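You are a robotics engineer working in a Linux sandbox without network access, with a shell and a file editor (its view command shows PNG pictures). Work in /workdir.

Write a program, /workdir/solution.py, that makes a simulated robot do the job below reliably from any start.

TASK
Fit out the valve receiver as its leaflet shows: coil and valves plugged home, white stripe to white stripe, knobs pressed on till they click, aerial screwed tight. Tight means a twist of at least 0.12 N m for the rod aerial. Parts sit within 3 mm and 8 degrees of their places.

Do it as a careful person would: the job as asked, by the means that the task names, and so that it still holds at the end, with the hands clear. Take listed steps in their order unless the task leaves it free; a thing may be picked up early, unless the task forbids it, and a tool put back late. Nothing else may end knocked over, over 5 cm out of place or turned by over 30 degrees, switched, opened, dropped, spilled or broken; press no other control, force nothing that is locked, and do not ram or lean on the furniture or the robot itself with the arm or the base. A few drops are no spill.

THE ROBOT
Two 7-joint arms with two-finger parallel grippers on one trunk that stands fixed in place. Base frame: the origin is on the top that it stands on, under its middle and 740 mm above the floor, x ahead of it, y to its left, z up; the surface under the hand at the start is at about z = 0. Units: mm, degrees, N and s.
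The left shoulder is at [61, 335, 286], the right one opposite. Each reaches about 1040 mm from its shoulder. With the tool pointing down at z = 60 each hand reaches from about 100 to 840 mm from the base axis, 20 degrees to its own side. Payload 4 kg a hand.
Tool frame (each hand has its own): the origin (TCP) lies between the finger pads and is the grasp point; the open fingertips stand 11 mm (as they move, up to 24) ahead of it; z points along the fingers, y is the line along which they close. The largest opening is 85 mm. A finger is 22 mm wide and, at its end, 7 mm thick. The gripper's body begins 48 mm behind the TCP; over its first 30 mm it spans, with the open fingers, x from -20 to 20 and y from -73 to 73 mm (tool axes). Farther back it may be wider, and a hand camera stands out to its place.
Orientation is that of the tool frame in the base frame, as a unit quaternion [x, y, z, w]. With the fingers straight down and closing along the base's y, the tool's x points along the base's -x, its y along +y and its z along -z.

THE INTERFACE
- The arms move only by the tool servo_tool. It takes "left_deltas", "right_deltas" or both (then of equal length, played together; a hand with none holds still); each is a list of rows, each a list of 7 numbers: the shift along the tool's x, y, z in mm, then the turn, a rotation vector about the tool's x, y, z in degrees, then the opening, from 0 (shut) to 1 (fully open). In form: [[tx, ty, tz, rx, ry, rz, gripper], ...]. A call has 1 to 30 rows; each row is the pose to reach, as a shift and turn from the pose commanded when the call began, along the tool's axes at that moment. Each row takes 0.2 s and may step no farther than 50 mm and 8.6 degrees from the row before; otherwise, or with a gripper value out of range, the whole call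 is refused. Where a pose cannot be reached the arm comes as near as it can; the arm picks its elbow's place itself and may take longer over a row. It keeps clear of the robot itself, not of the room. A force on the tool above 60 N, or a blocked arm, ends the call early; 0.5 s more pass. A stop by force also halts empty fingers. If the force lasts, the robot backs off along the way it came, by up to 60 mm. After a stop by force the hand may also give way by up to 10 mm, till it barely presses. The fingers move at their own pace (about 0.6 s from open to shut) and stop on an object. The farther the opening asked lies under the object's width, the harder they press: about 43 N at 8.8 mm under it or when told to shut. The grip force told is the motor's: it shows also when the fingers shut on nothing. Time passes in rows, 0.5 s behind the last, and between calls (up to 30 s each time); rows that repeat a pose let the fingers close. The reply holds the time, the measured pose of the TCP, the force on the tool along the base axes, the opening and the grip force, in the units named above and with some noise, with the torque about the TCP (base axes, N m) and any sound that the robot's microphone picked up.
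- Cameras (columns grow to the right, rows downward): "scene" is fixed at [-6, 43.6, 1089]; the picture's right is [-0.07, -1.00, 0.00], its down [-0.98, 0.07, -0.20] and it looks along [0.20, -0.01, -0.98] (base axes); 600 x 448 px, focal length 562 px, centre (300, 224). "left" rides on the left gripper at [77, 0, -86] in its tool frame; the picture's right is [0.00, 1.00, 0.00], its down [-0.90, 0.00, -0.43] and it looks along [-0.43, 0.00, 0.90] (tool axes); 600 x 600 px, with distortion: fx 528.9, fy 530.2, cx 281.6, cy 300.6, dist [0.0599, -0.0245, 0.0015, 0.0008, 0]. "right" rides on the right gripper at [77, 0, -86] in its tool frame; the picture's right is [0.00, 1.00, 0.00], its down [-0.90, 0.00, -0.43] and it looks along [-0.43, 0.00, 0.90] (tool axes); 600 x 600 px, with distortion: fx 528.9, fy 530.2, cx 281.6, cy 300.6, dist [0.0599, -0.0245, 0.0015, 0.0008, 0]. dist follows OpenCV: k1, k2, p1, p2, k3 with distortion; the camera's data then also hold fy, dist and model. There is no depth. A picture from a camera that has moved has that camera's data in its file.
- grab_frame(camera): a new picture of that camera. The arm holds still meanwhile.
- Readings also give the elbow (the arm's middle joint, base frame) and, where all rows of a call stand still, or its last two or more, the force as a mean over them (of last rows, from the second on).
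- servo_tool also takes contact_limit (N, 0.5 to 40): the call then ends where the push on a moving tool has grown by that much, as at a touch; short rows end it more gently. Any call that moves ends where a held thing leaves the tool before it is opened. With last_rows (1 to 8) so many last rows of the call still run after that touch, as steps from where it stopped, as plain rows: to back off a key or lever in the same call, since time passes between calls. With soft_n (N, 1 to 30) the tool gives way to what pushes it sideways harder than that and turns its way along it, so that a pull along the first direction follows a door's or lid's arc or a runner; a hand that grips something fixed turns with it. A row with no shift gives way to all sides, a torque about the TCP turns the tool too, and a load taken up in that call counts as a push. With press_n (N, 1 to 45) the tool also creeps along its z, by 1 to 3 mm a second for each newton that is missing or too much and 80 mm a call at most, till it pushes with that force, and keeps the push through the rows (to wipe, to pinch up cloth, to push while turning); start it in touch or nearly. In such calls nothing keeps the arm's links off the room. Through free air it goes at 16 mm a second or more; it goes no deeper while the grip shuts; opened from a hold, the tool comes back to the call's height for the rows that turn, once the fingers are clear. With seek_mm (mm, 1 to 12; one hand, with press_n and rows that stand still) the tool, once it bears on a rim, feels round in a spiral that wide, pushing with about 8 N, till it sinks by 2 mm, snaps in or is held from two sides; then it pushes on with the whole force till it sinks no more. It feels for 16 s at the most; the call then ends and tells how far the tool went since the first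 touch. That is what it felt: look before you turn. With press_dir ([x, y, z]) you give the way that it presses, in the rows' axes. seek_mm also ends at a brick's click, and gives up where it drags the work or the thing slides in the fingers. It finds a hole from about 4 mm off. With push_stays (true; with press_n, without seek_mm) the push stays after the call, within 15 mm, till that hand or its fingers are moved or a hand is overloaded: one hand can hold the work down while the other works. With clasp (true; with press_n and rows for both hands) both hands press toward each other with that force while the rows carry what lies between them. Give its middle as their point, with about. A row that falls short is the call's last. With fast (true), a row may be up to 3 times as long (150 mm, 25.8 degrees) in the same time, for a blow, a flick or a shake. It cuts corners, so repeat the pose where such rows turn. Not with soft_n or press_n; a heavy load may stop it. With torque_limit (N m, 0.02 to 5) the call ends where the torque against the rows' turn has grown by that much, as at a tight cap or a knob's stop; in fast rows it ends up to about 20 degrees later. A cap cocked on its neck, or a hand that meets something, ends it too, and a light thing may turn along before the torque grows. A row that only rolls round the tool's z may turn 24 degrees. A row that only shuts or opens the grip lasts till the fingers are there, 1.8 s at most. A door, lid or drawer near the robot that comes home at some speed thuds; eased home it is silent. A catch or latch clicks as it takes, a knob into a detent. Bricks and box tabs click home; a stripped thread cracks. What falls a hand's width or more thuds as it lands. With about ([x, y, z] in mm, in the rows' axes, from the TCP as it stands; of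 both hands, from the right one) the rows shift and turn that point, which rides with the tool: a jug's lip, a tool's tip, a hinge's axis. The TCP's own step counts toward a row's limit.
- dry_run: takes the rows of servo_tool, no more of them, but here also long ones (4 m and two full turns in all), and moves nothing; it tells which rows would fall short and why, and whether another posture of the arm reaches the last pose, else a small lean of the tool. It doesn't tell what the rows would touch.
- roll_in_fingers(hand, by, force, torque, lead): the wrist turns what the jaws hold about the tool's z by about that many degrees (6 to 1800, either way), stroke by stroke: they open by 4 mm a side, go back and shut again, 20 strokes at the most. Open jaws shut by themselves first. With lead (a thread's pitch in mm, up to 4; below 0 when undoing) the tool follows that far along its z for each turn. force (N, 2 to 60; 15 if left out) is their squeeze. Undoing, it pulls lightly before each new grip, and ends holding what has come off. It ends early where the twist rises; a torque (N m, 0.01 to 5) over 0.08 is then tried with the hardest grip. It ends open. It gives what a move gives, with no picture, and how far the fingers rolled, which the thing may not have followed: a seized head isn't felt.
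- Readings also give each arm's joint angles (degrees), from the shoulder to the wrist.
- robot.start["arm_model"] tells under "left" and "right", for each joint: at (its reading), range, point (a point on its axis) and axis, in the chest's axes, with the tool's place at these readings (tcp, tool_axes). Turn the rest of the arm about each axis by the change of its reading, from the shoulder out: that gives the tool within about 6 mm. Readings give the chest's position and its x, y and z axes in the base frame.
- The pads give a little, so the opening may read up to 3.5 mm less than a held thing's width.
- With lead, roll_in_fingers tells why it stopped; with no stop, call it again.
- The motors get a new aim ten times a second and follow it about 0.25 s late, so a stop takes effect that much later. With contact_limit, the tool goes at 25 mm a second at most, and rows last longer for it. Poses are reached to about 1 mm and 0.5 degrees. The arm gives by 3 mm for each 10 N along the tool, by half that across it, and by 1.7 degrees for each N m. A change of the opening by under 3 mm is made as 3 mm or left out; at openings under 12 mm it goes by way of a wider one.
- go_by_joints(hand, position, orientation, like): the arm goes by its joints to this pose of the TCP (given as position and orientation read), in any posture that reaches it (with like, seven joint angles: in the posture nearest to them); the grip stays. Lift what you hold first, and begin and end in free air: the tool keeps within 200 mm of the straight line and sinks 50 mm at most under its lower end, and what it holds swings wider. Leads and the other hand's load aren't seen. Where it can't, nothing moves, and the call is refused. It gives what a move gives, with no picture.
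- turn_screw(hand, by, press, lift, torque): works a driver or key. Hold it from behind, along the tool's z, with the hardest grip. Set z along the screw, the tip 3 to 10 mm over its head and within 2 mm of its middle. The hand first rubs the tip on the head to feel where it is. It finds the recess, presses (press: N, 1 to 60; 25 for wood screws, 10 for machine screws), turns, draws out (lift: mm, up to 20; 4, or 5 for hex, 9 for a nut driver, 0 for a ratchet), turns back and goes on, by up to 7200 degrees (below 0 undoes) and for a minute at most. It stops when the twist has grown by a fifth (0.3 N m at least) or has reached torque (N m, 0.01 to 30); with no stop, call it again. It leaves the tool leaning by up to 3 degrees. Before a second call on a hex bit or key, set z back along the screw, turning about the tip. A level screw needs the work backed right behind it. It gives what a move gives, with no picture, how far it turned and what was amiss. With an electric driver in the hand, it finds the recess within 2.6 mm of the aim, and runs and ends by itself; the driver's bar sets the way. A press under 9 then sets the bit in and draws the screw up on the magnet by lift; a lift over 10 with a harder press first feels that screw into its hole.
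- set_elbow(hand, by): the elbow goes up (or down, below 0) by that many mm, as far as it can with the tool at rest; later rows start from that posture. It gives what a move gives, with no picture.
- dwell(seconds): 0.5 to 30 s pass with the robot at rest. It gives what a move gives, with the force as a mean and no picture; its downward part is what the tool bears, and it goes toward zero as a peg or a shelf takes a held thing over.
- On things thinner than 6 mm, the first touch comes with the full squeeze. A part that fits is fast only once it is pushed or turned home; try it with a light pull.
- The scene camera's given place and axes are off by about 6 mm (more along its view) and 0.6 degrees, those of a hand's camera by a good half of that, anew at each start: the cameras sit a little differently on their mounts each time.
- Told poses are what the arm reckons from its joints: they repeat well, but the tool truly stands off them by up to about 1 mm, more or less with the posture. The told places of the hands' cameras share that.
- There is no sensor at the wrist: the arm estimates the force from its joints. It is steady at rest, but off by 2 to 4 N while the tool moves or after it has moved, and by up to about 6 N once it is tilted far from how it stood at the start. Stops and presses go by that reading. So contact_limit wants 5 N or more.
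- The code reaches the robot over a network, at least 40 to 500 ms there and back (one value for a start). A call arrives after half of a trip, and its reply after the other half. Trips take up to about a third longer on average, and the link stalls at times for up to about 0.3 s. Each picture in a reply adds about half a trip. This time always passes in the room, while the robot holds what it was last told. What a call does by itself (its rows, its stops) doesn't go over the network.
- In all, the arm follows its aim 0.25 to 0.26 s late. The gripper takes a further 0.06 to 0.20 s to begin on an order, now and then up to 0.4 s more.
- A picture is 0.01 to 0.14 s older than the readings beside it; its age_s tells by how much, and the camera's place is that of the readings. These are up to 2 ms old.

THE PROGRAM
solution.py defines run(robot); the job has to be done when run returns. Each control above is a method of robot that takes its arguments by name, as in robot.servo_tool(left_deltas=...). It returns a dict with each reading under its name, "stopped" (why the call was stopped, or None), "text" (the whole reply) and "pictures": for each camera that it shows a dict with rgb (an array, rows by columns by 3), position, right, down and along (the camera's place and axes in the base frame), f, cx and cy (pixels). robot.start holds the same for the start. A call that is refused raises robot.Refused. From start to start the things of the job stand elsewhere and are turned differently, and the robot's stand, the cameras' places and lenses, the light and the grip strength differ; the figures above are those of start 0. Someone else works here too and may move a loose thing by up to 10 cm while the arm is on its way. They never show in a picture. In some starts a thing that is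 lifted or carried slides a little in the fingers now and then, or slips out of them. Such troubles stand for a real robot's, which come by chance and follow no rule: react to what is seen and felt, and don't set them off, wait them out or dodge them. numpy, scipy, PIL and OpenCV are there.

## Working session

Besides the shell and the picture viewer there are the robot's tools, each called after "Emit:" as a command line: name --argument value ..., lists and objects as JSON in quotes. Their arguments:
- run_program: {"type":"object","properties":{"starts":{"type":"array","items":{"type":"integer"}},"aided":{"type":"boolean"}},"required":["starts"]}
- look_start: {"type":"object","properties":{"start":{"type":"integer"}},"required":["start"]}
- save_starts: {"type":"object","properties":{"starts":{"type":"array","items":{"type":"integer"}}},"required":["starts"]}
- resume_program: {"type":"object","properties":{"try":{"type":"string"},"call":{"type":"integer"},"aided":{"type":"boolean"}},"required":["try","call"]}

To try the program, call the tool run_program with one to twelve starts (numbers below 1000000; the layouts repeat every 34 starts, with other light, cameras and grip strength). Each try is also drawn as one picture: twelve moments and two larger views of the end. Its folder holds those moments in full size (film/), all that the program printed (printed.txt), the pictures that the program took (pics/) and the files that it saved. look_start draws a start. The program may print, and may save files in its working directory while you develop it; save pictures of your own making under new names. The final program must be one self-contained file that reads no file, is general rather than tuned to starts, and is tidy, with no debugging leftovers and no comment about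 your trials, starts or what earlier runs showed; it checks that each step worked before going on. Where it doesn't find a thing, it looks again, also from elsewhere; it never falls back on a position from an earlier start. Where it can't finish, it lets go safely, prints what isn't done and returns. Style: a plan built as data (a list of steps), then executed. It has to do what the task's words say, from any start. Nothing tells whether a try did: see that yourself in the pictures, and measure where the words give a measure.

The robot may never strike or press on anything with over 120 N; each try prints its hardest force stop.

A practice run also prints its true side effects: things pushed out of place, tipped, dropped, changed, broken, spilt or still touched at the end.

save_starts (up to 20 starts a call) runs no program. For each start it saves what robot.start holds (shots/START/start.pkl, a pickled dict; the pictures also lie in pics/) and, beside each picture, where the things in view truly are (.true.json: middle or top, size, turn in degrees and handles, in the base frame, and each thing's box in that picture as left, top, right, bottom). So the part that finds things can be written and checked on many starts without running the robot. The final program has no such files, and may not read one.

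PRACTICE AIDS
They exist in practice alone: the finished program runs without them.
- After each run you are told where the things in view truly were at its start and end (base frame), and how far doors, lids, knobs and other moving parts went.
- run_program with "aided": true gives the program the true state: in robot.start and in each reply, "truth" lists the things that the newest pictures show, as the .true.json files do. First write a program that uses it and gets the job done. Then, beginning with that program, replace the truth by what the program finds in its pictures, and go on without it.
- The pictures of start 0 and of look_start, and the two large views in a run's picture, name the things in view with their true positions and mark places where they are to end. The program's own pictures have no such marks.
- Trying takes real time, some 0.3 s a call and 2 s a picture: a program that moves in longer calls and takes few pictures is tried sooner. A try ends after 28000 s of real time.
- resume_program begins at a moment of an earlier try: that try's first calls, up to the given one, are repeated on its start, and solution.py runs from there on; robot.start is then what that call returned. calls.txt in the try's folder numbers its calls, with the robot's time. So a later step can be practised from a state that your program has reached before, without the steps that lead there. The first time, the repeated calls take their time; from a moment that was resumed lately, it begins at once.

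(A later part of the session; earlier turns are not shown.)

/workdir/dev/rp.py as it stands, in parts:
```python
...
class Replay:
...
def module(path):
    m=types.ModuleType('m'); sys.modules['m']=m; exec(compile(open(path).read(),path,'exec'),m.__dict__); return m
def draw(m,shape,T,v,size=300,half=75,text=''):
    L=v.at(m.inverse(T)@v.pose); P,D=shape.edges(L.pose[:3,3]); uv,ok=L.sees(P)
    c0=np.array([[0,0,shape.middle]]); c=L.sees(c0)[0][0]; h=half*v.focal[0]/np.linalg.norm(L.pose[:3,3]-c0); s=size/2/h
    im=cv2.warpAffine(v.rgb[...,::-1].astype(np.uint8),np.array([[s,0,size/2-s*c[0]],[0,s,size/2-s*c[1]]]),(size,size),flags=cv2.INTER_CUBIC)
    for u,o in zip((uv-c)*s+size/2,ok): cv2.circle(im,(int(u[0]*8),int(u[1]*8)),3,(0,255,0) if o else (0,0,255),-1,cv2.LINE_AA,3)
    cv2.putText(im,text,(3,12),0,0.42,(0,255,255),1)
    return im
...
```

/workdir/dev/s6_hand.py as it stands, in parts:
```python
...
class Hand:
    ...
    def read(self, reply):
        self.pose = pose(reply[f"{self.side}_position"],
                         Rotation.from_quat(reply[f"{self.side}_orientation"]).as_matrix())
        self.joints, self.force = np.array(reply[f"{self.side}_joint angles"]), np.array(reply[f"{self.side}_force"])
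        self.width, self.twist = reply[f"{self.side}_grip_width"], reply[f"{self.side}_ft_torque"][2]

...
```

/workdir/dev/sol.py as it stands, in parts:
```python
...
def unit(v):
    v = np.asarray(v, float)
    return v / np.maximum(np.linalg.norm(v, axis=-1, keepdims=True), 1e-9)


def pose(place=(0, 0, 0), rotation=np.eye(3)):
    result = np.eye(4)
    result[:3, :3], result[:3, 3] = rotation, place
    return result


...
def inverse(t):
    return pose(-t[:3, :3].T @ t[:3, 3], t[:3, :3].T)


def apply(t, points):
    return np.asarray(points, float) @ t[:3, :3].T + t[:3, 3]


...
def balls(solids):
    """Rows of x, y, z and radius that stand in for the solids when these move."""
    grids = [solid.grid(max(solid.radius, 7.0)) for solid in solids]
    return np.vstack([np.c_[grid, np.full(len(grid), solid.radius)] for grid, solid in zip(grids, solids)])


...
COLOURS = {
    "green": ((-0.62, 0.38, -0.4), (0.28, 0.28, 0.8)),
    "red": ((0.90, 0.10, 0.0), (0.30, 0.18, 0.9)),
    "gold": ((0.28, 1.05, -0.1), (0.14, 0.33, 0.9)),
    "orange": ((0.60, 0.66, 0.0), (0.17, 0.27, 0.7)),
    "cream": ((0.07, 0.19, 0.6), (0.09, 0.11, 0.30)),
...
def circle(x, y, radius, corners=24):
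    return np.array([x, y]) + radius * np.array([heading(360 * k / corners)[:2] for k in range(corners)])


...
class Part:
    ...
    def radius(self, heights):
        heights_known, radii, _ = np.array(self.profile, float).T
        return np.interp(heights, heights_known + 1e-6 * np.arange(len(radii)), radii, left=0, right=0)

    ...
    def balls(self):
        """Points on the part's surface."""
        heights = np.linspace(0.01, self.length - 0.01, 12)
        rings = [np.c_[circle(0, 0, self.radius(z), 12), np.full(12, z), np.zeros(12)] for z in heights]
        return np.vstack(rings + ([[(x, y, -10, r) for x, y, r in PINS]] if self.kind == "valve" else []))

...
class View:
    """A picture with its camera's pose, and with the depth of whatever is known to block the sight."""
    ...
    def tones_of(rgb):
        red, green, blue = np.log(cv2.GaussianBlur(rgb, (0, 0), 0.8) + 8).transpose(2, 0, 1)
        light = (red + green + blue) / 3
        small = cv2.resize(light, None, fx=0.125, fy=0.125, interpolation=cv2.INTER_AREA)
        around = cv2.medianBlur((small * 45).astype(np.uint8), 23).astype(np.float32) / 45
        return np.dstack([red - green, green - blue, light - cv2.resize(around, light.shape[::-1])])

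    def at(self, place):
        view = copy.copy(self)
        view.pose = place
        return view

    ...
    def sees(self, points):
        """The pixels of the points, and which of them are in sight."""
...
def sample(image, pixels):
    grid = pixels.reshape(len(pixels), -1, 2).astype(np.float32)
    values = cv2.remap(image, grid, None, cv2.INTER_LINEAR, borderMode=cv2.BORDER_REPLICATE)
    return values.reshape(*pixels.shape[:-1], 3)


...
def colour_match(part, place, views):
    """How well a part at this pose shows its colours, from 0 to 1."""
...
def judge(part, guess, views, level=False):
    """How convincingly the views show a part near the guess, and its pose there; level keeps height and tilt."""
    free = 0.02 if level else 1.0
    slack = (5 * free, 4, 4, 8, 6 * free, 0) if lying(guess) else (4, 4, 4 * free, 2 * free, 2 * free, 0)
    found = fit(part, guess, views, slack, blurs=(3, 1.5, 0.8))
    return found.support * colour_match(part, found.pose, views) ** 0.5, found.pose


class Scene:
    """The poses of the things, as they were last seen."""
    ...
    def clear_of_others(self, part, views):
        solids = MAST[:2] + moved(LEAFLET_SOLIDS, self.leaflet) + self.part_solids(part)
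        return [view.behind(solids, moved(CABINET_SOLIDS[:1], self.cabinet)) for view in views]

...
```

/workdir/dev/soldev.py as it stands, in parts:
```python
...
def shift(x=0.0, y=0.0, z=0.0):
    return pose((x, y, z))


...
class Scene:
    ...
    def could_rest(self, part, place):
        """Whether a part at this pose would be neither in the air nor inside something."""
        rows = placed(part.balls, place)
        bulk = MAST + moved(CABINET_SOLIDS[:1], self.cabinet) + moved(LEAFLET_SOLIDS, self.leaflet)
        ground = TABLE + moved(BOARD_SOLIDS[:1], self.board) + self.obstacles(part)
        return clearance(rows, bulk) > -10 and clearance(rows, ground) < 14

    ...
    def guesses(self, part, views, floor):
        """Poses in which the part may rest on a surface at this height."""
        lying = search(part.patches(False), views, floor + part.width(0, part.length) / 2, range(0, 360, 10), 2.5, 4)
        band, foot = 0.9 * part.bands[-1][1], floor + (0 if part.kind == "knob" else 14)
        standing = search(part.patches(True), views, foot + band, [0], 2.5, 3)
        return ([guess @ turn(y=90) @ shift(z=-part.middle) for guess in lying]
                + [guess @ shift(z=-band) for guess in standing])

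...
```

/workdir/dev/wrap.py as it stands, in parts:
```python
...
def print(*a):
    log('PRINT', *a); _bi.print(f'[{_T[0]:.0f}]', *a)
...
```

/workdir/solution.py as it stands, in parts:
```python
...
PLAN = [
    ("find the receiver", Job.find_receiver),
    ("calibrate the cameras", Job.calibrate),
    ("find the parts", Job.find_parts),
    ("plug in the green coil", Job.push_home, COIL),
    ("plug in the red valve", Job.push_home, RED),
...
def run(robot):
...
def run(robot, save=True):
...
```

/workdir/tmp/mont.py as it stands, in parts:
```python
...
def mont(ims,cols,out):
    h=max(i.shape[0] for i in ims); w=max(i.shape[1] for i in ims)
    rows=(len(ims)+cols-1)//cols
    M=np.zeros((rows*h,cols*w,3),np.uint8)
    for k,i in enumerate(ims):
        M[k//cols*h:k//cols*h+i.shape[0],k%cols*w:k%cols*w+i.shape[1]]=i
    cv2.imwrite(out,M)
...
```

```bash
cd /workdir && tmp/L 033 41 1100 1170 150 | grep  "confirm_cab\|check_slip" | tail -4; cat > tmp/t50.py <<'EOF'
# store the calibrated overview and the found scene of each run
import sys; sys.path.insert(0,'dev')
from rp import *
os.makedirs('tmp/ov',exist_ok=True)
for d in sys.argv[1:]:
    m=module(d+'/solution.py'); R=Replay(d); m._bi=types.SimpleNamespace(print=lambda *a:None)
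    del m.PLAN[3:]
    try: m.run(R,save=False)
    except End: pass
    J=m.JOB[0]; S=J.scene
    V=[{k:(x.astype(np.uint8) if k=='rgb' else x) for k,x in v.__dict__.items() if k!='tones'} for v in J.overview]
    pickle.dump(dict(views=V,board=S.board,leaflet=S.leaflet,cabinet=S.cabinet,loose={p.name:T for p,T in S.loose.items()}),open('tmp/ov/'+d[5:]+'.pkl','wb'))
EOF
(python tmp/t50.py runs/030_* runs/032_start2* > tmp/o1.txt 2>&1 &  python tmp/t50.py runs/033_* runs/032_start{3*,15,8} > tmp/o2.txt 2>&1; wait); cat tmp/o1.txt tmp/o2.txt; ls tmp/ov | wc -l
for f in runs/03[023]*/log.txt; do echo "$(echo $f | cut -c6-16) $(awk '/> find_parts/{s=1} /> push_home/{exit} s&&$2=="find"{printf "%s %s  ", substr($3,1,3), $6}' $f)"; done
```

```text
1105.8 confirm_cabinet 0.76 [284.8 49.3 88.2 -0. 0.2 97.3]
1110.1 confirm_cabinet 0.77 [284.7 49.3 88.3 -0.1 0.2 97.3]
1164.8 check_slip right 0.4 0.64 0.64
1164.8 confirm_cabinet 0.48 [284.7 49.3 88.3 -0.1 0.2 97.3]
36
030_start11 red 0.59  ora 0.56  gre 0.47  rod 0.52  gol 0.51  cre 0.59  sil 0.44  cle 0.48  
030_start12 red 0.57  ora 0.50  gre 0.40  rod 0.50  gol 0.52  cre 0.49  sil 0.53  cle 0.49  
030_start14 red 0.62  ora 0.43  gre 0.50  rod 0.57  gol 0.57  cre 0.54  sil 0.43  cle 0.58  
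030_start15 red -  ora 0.40  gre 0.33  rod 0.44  gol 0.35  cre -  sil -  cle 0.53  red -  cre -  sil 0.49  
030_start16 red 0.47  ora 0.55  gre 0.48  rod 0.55  gol 0.54  cre 0.33  sil 0.30  cle 0.37  
030_start18 red 0.49  ora 0.52  gre 0.44  rod 0.51  gol 0.39  cre 0.37  sil 0.41  cle 0.38  
030_start19 red 0.55  ora 0.61  gre 0.56  rod 0.59  gol 0.57  cre 0.40  sil 0.50  cle 0.29  
030_start20 red 0.56  ora 0.49  gre 0.47  rod 0.55  gol 0.44  cre 0.38  sil 0.32  cle 0.29  
030_start21 red 0.57  ora 0.43  gre 0.40  rod 0.47  gol 0.44  cre 0.62  sil 0.54  cle 0.49  
030_start4/ red 0.59  ora 0.62  gre 0.52  rod 0.59  gol 0.32  cre 0.48  sil 0.35  cle 0.38  
030_start5/ red 0.52  ora 0.43  gre 0.46  rod 0.63  gol 0.51  cre 0.57  sil 0.56  cle 0.55  
030_start8/ red 0.37  ora 0.59  gre 0.35  rod 0.49  gol 0.50  cre 0.43  sil 0.39  cle 0.30  
032_start15 red 0.60  ora 0.39  gre 0.31  rod 0.43  gol 0.32  cre 0.47  sil 0.48  cle 0.55  
032_start22 red -  ora 0.51  gre 0.47  rod 0.57  gol 0.50  cre -  sil 0.27  cle 0.56  red 0.50  cre 0.40  
032_start23 red 0.58  ora 0.47  gre 0.45  rod 0.54  gol 0.51  cre 0.57  sil 0.49  cle 0.54  
032_start24 red 0.47  ora 0.55  gre 0.45  rod 0.59  gol 0.56  cre 0.56  sil 0.50  cle 0.44  
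032_start25 red 0.52  ora 0.43  gre 0.51  rod 0.60  gol 0.60  cre 0.64  sil 0.50  cle 0.50  
032_start26 red 0.56  ora 0.41  gre 0.47  rod 0.45  gol 0.52  cre 0.51  sil 0.41  cle 0.40  
032_start27 red 0.59  ora 0.55  gre 0.44  rod 0.54  gol 0.54  cre 0.45  sil 0.48  cle 0.48  
032_start28 red 0.59  ora 0.49  gre 0.48  rod 0.54  gol 0.61  cre 0.49  sil 0.43  cle 0.38  
032_start31 red 0.63  ora 0.56  gre 0.51  rod 0.61  gol 0.65  cre 0.61  sil 0.56  cle 0.32  
032_start32 red 0.66  ora 0.37  gre 0.41  rod 0.50  gol 0.52  cre 0.65  sil 0.41  cle 0.47  
032_start33 red 0.61  ora 0.51  gre 0.44  rod 0.53  gol 0.51  cre 0.57  sil 0.46  cle 0.49  
032_start8/ red 0.38  ora 0.59  gre 0.36  rod 0.49  gol 0.50  cre 0.43  sil 0.41  cle 0.32  
033_start34 red 0.59  ora 0.59  gre 0.45  rod 0.58  gol 0.59  cre 0.58  sil 0.43  cle 0.43  
033_start35 red 0.45  ora 0.56  gre 0.46  rod 0.61  gol 0.50  cre 0.67  sil 0.52  cle 0.47  
033_start36 red 0.38  ora 0.55  gre 0.44  rod 0.48  gol 0.51  cre 0.21  sil 0.45  cle 0.41  
033_start37 red 0.60  ora 0.52  gre 0.47  rod 0.57  gol 0.60  cre 0.56  sil 0.45  cle 0.54  
033_start40 red 0.33  ora 0.58  gre 0.52  rod 0.57  gol 0.51  cre 0.61  sil 0.54  cle 0.42  
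033_start41 red 0.53  ora 0.67  gre 0.46  rod 0.49  gol 0.47  cre 0.53  sil 0.41  cle 0.40  
033_start44 red 0.59  ora -  gre 0.49  rod 0.56  gol 0.57  cre 0.48  sil 0.42  cle 0.43  ora 0.30  
033_start47 red 0.47  ora 0.27  gre 0.51  rod 0.53  gol 0.63  cre 0.55  sil 0.45  cle 0.41  
033_start51 red 0.47  ora 0.45  gre 0.43  rod 0.53  gol 0.46  cre 0.50  sil 0.35  cle 0.38  
033_start54 red 0.51  ora 0.61  gre 0.50  rod 0.56  gol 0.46  cre 0.57  sil 0.43  cle 0.30  
033_start63 red 0.50  ora 0.62  gre 0.54  rod 0.36  gol 0.60  cre 0.59  sil 0.35  cle 0.38  
033_start64 red 0.53  ora 0.47  gre 0.46  rod 0.50  gol 0.45  cre 0.56  sil 0.44  cle 0.41  
```

```bash
cd /workdir && cat > tmp/ovl.py <<'EOF'
import sys,glob,pickle,os; sys.path.insert(0,'/workdir/dev')
from rp import *
m=module('/workdir/dev/sol.py'); np.set_printoptions(suppress=True,precision=2,linewidth=200)
NAME={p.name:p for p in m.PARTS}
def load(f):
    d=pickle.load(open(f,'rb')); S=m.Scene(); S.board,S.leaflet,S.cabinet=d['board'],d['leaflet'],d['cabinet']; S.loose={NAME[k]:T for k,T in d['loose'].items()}
    V=[]
    for x in d['views']:
        v=m.View.__new__(m.View); v.__dict__.update(x); v.rgb=v.rgb.astype(np.float32); v.tones=v.tones_of(v.rgb); V.append(v)
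    return S,V
FILES=[f for f in sorted(glob.glob('/workdir/tmp/ov/*.pkl')) if '030_start15' not in f and '030_start8' not in f]
def nm(f): return os.path.basename(f)[9:-4]
EOF
cat > tmp/t51.py <<'EOF'
import sys; sys.path.insert(0,'tmp')
from ovl import *
import collections
D=collections.defaultdict(list); low=[]; B=[]
for f in FILES:
    S,V=load(f); ref={}
    g=np.array([(x,y,9) for x in range(-160,161,10) for y in range(-370,371,10) if not(abs(x)<125 and 205<abs(y)<285)],float)
    for cam in ('left','right'):
        t=[]
        for v in S.clear_of_others(None,V):
            if v.camera==cam: px,ok=v.sees(m.apply(S.board,g)); t.append(m.sample(v.tones,px)[ok])
        ref[cam]=np.median(np.vstack(t),0); B.append(ref[cam])
    for p,T in S.loose.items():
        W=S.clear_of_others(p,V); sc=m.judge(p,T,W)[0]; cm=m.colour_match(p,T,W); low.append((sc,cm,nm(f),p,T,W))
        for lo,hi,c in p.bands:
            pts=np.vstack([np.c_[m.circle(0,0,0.6*p.radius(z)),np.full(24,z)] for z in np.linspace(lo+3,hi-3,8)])
            for v in W:
                L=v.at(m.inverse(T)@v.pose); px,ok=L.sees(pts)
                if ok.sum()>100 and (hi==p.bands[-1][1] or abs(m.unit(L.pose[:3,3])[2])<0.7):
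                    D[c+' '+p.name[:3]].append(np.r_[np.median(m.sample(v.tones,px)[ok],0),ref[v.camera][:2]])
B=np.array(B); print('board',B.mean(0),B.std(0),B.min(0),B.max(0))
for k in sorted(D):
    a=np.array(D[k]); r=a[:,3:]-B.mean(0)[:2]; print(f'{k:11}',len(a),'mean',a[:,:3].mean(0),'sd',a[:,:3].std(0),'bal',(a[:,:2]-r).std(0),'min',a[:,:3].min(0),'max',a[:,:3].max(0),m.COLOURS[k.split()[0]])
low.sort(key=lambda x:x[0]); ims=[]
for sc,cm,n,p,T,W in low[:18]:
    v=max(W,key=lambda v:v.sees(m.apply(T,p.balls[:,:3]))[1].mean()-1e-4*np.linalg.norm(v.pose[:3,3]-T[:3,3])); ims.append(draw(m,p,T,v,220,70,f'{n} {p.name[:3]} {sc:.2f} col {cm:.2f}'))
mont(ims,6,'tmp/a.png')
EOF
python tmp/t51.py
```

```text
board [0.09 0.19 0.08] [0.04 0.04 0.03] [-0.04  0.12  0.04] [0.24 0.28 0.16]
black gol   63 mean [ 0.07  0.09 -0.6 ] sd [0.05 0.05 0.13] bal [0.03 0.03] min [-0.07  0.   -0.88] max [ 0.24  0.21 -0.27] ((0.03, 0.03, -0.9), (0.13, 0.15, 0.45))
black red   43 mean [ 0.03  0.04 -0.5 ] sd [0.04 0.05 0.27] bal [0.03 0.03] min [-0.07 -0.08 -0.92] max [0.16 0.22 0.69] ((0.03, 0.03, -0.9), (0.13, 0.15, 0.45))
black sil   63 mean [ 0.04  0.05 -0.61] sd [0.05 0.04 0.22] bal [0.02 0.02] min [-0.11 -0.04 -0.96] max [0.14 0.17 0.12] ((0.03, 0.03, -0.9), (0.13, 0.15, 0.45))
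brown cle   48 mean [ 0.34  0.2  -0.32] sd [0.08 0.06 0.16] bal [0.07 0.06] min [ 0.18  0.06 -0.76] max [ 0.45  0.32 -0.02] ((0.4, 0.21, -0.42), (0.17, 0.13, 0.45))
brown gre   131 mean [ 0.34  0.27 -0.37] sd [0.17 0.07 0.14] bal [0.16 0.07] min [-0.66  0.1  -0.68] max [0.56 0.48 0.09] ((0.4, 0.21, -0.42), (0.17, 0.13, 0.45))
cream cre   63 mean [0.05 0.17 0.56] sd [0.04 0.05 0.11] bal [0.03 0.03] min [-0.06  0.03 -0.06] max [0.13 0.28 0.73] ((0.07, 0.19, 0.6), (0.09, 0.11, 0.3))
glass cle   61 mean [ 0.    0.14 -0.18] sd [0.05 0.05 0.22] bal [0.02 0.02] min [-0.13  0.04 -0.48] max [0.16 0.24 0.43] ((0.01, 0.11, -0.4), (0.11, 0.14, 0.45))
gold gol    66 mean [ 0.28  1.11 -0.09] sd [0.05 0.06 0.11] bal [0.02 0.04] min [ 0.16  1.02 -0.29] max [0.44 1.24 0.22] ((0.28, 1.05, -0.1), (0.14, 0.33, 0.9))
gold rod    60 mean [ 0.26  1.07 -0.38] sd [0.05 0.12 0.11] bal [0.02 0.1 ] min [ 0.08  0.25 -0.62] max [ 0.41  1.21 -0.06] ((0.28, 1.05, -0.1), (0.14, 0.33, 0.9))
green gre   63 mean [-0.59  0.49 -0.3 ] sd [0.07 0.05 0.12] bal [0.05 0.03] min [-0.72  0.38 -0.52] max [-0.37  0.59  0.04] ((-0.62, 0.38, -0.4), (0.28, 0.28, 0.8))
orange ora  64 mean [0.53 0.62 0.07] sd [0.09 0.2  0.13] bal [0.07 0.19] min [ 0.33  0.27 -0.23] max [0.75 0.94 0.35] ((0.6, 0.66, 0.0), (0.17, 0.27, 0.7))
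red red     46 mean [ 0.93  0.1  -0.21] sd [0.19 0.05 0.14] bal [0.17 0.03] min [-0.08 -0.   -0.46] max [1.1  0.22 0.39] ((0.9, 0.1, 0.0), (0.3, 0.18, 0.9))
silver sil  58 mean [0.01 0.06 0.31] sd [0.04 0.04 0.14] bal [0.02 0.02] min [-0.1  -0.01 -0.01] max [0.1  0.18 0.73] ((0.03, 0.07, 0.3), (0.1, 0.11, 0.5))
```

View /workdir/tmp/a.png

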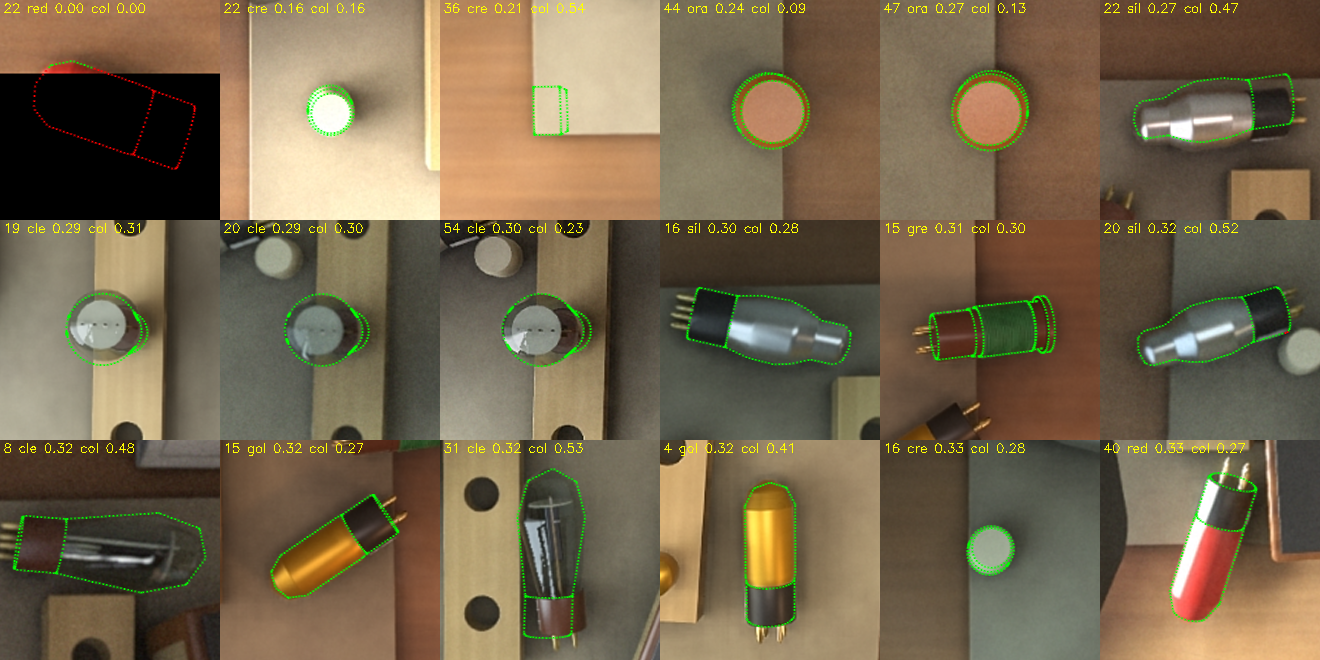

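```bash
cd /workdir && cat > tmp/t52.py <<'EOF'
import sys; sys.path.insert(0,'tmp')
from ovl import *
import collections
mode=sys.argv[1]
if 'c' in mode: exec(open('tmp/cols.py').read())
R=collections.defaultdict(list)
for f in FILES:
    S,V=load(f)
    if nm(f)=='36': S.loose[m.CREAM_KNOB]=m.shift(295,232,9)
    if 'b' in mode:
        g=np.array([(x,y,9) for x in range(-160,161,10) for y in range(-370,371,10) if not(abs(x)<125 and 205<abs(y)<285)],float)
        for cam in ('left','right'):
            t=[]
            for v in S.clear_of_others(None,V):
                if v.camera==cam: px,ok=v.sees(m.apply(S.board,g)); t.append(m.sample(v.tones,px)[ok])
            c=(np.median(np.vstack(t),0)-(0.09,0.19,0))*(1,1,0)
            for v in V:
                if v.camera==cam: v.tones=v.tones-c.astype(np.float32)
    for p,T in S.loose.items():
        W=S.clear_of_others(p,V); G=S.guesses(p,W,9)
        if p.kind!='knob': G+=[S.board@m.shift(*h,25) for h in m.RACK_HOLES+[m.AERIAL_PEG]]
        F=[m.judge(p,g,W) for g in G]; mid=lambda T:m.apply(T,p.middle*m.UP)
        tr=max([s for s,P in F if np.linalg.norm(mid(P)-mid(T))<12],default=0); fa=max([s for s,P in F if np.linalg.norm(mid(P)-mid(T))>45 and S.could_rest(p,P)],default=0)
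        R[p.name].append((tr,fa,nm(f)))
for k,v in R.items():
    print(mode,k[:6],'median %.2f'%np.median([x[0] for x in v]),'low',*[f'{x[2]}:{x[0]:.2f}' for x in sorted(v)[:5]],'| false',*[f'{x[2]}:{x[1]:.2f}' for x in sorted(v,key=lambda x:-x[1])[:4]])
EOF
cat > tmp/cols.py <<'EOF'
m.COLOURS.update({"green": ((-0.60, 0.45, -0.35), (0.28, 0.28, 0.8)), "orange": ((0.54, 0.58, 0.05), (0.17, 0.33, 0.7)),
 "cream": ((0.05, 0.16, 0.5), (0.09, 0.12, 0.35)), "glass": ((0.0, 0.13, -0.3), (0.11, 0.14, 0.5)), "black": ((0.04, 0.05, -0.75), (0.13, 0.15, 0.45)),})
EOF
(python tmp/t52.py n > tmp/o1.txt 2>&1 & python tmp/t52.py b > tmp/o2.txt 2>&1; wait); cat tmp/o1.txt tmp/o2.txt;  python tmp/t52.py bc
```

```text
n red va median 0.56 low 22:0.00 40:0.32 8:0.38 36:0.39 35:0.46 | false 31:0.40 51:0.33 47:0.27 44:0.26
n orange median 0.52 low 44:0.24 47:0.27 32:0.36 15:0.39 26:0.42 | false 24:0.24 33:0.16 8:0.12 44:0.12
n green  median 0.47 low 8:0.27 15:0.31 21:0.40 12:0.41 32:0.41 | false 22:0.28 44:0.27 54:0.27 31:0.26
n rod ae median 0.55 low 63:0.37 15:0.43 26:0.46 21:0.47 8:0.49 | false 41:0.39 37:0.34 34:0.32 40:0.31
n gold v median 0.51 low 15:0.32 4:0.33 18:0.39 21:0.44 20:0.44 | false 37:0.40 41:0.36 11:0.33 18:0.32
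n cream  median 0.54 low 22:0.00 36:0.30 16:0.32 20:0.38 19:0.39 | false 44:0.38 33:0.37 8:0.31 36:0.30
n silver median 0.44 low 22:0.27 16:0.30 20:0.32 4:0.34 51:0.35 | false 35:0.32 19:0.26 26:0.26 23:0.26
n clear  median 0.42 low 19:0.28 20:0.29 8:0.30 54:0.30 31:0.34 | false 47:0.32 5:0.30 23:0.29 31:0.27
b red va median 0.56 low 22:0.00 16:0.32 40:0.32 8:0.37 36:0.40 | false 31:0.39 51:0.32 47:0.27 20:0.26
b orange median 0.54 low 47:0.22 44:0.26 32:0.37 25:0.39 5:0.40 | false 15:0.25 44:0.15 33:0.14 64:0.14
b green  median 0.48 low 32:0.23 21:0.39 8:0.39 12:0.40 15:0.42 | false 44:0.29 22:0.27 31:0.25 5:0.25
b rod ae median 0.55 low 63:0.37 26:0.47 12:0.50 32:0.50 21:0.50 | false 34:0.33 41:0.31 63:0.29 20:0.28
b gold v median 0.54 low 4:0.35 18:0.42 51:0.43 21:0.44 20:0.44 | false 37:0.33 11:0.32 41:0.31 18:0.30
b cream  median 0.57 low 22:0.00 36:0.26 19:0.41 18:0.43 8:0.44 | false 44:0.37 33:0.37 26:0.31 31:0.30
b silver median 0.46 low 22:0.29 63:0.34 4:0.34 51:0.35 20:0.35 | false 35:0.31 34:0.28 51:0.24 11:0.22
b clear  median 0.44 low 19:0.27 4:0.27 20:0.28 54:0.29 8:0.30 | false 47:0.32 5:0.29 34:0.27 16:0.26
Still running in the background as job /tmp/bash_jobs.1000/be2a46a93b3f (pid 4481).
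```

```bash
tail -8 /tmp/bash_jobs.1000/be2a46a93b3f/stdout | grep "^bc"; cat /tmp/bash_jobs.1000/be2a46a93b3f/stderr; cat /tmp/bash_jobs.1000/be2a46a93b3f/rc; ps aux --sort=-%cpu | head -4 | cut -c1-150
```

```text
USER       PID %CPU %MEM    VSZ   RSS TTY      STAT START   TIME COMMAND
root      3495  0.6  0.0      0     0 ?        I    09:18   0:25 [kdamond.0]
cat: /tmp/bash_jobs.1000/be2a46a93b3f/rc: No such file or directory
```

```bash
sleep 100; tail -8 /tmp/bash_jobs.1000/be2a46a93b3f/stdout | grep "^bc"; cd /workdir; cat > tmp/t53.py <<'EOF'
import sys; sys.path.insert(0,'tmp')
from ovl import *
ims=[]
for n,p in [('36',m.CREAM_KNOB),('22',m.CREAM_KNOB),('32',m.COIL),('4',m.CLEAR)]:
    f=next(f for f in FILES if nm(f)==n); S,V=load(f)
    if n=='36': S.loose[p]=m.shift(295,232,9)
    T=S.loose[p]; W=S.clear_of_others(p,V); sc,T=m.judge(p,T,W)
    for v in W:
        px,ok=v.sees(m.apply(T,p.balls[:,:3]))
        if ok.mean()>0.3: ims.append(draw(m,p,T,v,220,110,f'{n} {sc:.2f} {m.colour_match(p,T,[v]):.2f}')); print(n,np.median(m.sample(v.tones,px)[ok],0))
mont(ims,4,'tmp/a.png')
EOF
python tmp/t53.py
```

```text
bc red va median 0.58 low 22:0.00 16:0.34 40:0.36 8:0.39 36:0.41 | false 31:0.39 51:0.32 47:0.27 20:0.26
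bc orange median 0.56 low 47:0.39 44:0.45 15:0.46 32:0.46 64:0.47 | false 15:0.36 16:0.34 24:0.33 14:0.31
bc green  median 0.48 low 32:0.30 21:0.40 8:0.40 12:0.41 15:0.43 | false 44:0.29 22:0.27 31:0.25 5:0.25
bc rod ae median 0.55 low 63:0.37 26:0.47 12:0.50 32:0.50 21:0.50 | false 34:0.33 41:0.31 63:0.29 20:0.28
bc gold v median 0.57 low 4:0.37 18:0.44 21:0.46 20:0.46 51:0.46 | false 37:0.33 11:0.32 41:0.31 18:0.30
bc cream  median 0.56 low 22:0.00 36:0.36 19:0.40 51:0.43 8:0.45 | false 64:0.39 54:0.39 34:0.38 26:0.38
bc silver median 0.47 low 22:0.31 4:0.35 20:0.37 63:0.37 51:0.38 | false 35:0.31 34:0.28 11:0.24 51:0.24
bc clear  median 0.45 low 4:0.28 8:0.31 19:0.32 20:0.33 54:0.35 | false 11:0.37 47:0.33 5:0.30 23:0.28
36 [0.06 0.14 0.19]
36 [0.07 0.17 0.18]
22 [0.04 0.1  0.3 ]
22 [ 0.04  0.06 -0.01]
32 [ 0.13  0.39 -0.38]
32 [ 0.1   0.37 -0.42]
4 [ 0.06  0.22 -0.26]
4 [ 0.03  0.2  -0.3 ]
```

View /workdir/tmp/a.png

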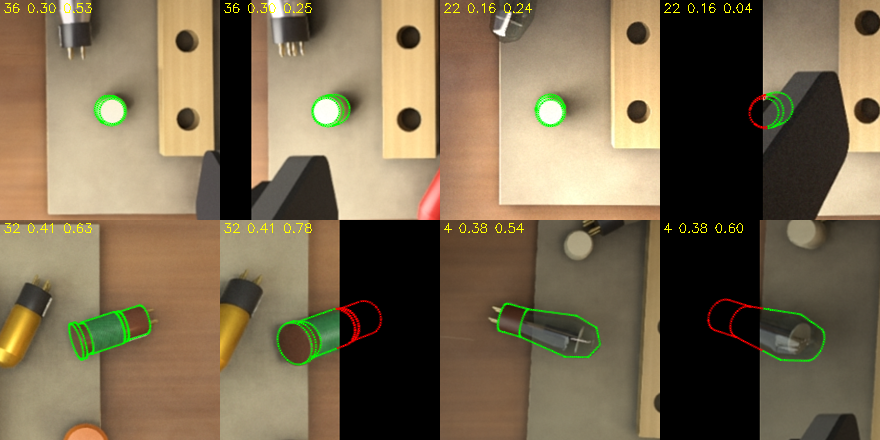

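```bash
cd /workdir && for f in runs/03[023]*/log.txt; do awk -v f=$f '/> [a-z_]+/{ctx=$3} /> (push_home|screw_on)/{p=$4} $2=="confirm_cabinet"&&$3<0.62{print $3, substr(f,6,11), $1, p, ctx}' $f; done | sort -n | head -24 | column -c 160; grep -B2 "confirm_cabinet 0.48" runs/033_start41/log.txt | head -3 | cut -c1-80; python dev/rp.py runs/033_start41 $(grep -B2 "confirm_cabinet 0.48" runs/033_start41/log.txt | grep -o "#[0-9]* pic" | tr -dc 0-9) cab 150
```

```text
bash: column: command not found
Traceback (most recent call last):
  File "/workdir/dev/rp.py", line 46, in <module>
    d=sys.argv[1]; ns=[int(x) for x in sys.argv[2].split(',')]; name=sys.argv[3]; half=float(sys.argv[4]) if len(sys.argv)>4 else 70
                       ~~~^^^
ValueError: invalid literal for int() with base 10: 'cab'
```

View /workdir/tmp/a.png

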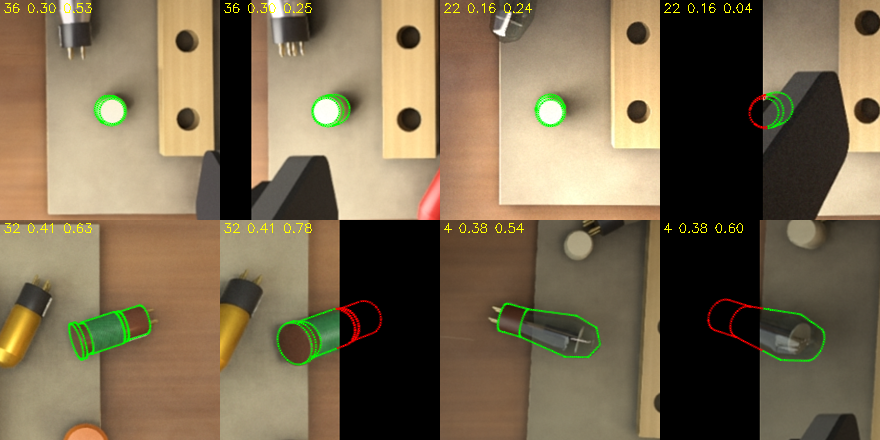

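```bash
cd /workdir && wc -l dev/s*.py && cat dev/mk.py && cat tmp/ed.py && ls runs | tail -30
```

```text
    89 dev/s1_core.py
   176 dev/s2_shapes.py
   220 dev/s3_things.py
   256 dev/s4_vision.py
   184 dev/s5_scene.py
   311 dev/s6_hand.py
   238 dev/s7_grasp.py
   551 dev/s8_job.py
    13 dev/show.py
  2025 dev/sol.py
  2109 dev/soldev.py
  6172 total
import glob,sys
src=''.join(open(f).read() for f in sorted(glob.glob('/workdir/dev/s[0-9]_*.py')))
open('/workdir/dev/sol.py','w').write(src)
mode=sys.argv[1] if len(sys.argv)>1 else ''
wrap=open('/workdir/dev/wrap.py').read()
if len(sys.argv)>2: wrap=wrap.replace('#EXP\n',open('/workdir/dev/exp.py').read()+open(sys.argv[2]).read())
dev=src+wrap
open('/workdir/dev/soldev.py','w').write(dev)
if mode=='dev': open('/workdir/solution.py','w').write(dev)
if mode=='final': open('/workdir/solution.py','w').write(src)
import glob
def sub(old, new, count=1):
    hits = [f for f in sorted(glob.glob('/workdir/dev/s[0-9]_*.py')) + ['/workdir/dev/wrap.py'] if old in open(f).read()]
    assert len(hits) == 1, (hits, old[:80])
    s = open(hits[0]).read(); assert s.count(old) == count, (s.count(old), old[:80])
    open(hits[0], 'w').write(s.replace(old, new))
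def func(name, new, indent='    '):
    """replace a whole def"""
    import re
    pat = re.compile(rf'^{indent}def {name}\(.*?(?=^\n*{indent}(?:def |@|# )|^\n*[^\s]|\Z)', re.S | re.M)
    hits = [f for f in sorted(glob.glob('/workdir/dev/s[0-9]_*.py')) if pat.search(open(f).read())]
    assert len(hits) == 1, (hits, name)
    s = open(hits[0]).read(); assert len(pat.findall(s)) == 1, name
    m = pat.search(s); open(hits[0], 'w').write(s[:m.start()] + (new.strip('\n') + '\n' if new else '') + s[m.end():])
030_start20
030_start21
030_start4
030_start5
030_start8
031_start11
032_start15
032_start22
032_start23
032_start24
032_start25
032_start26
032_start27
032_start28
032_start31
032_start32
032_start33
032_start8
033_start34
033_start35
033_start36
033_start37
033_start40
033_start41
033_start44
033_start47
033_start51
033_start54
033_start63
033_start64
```

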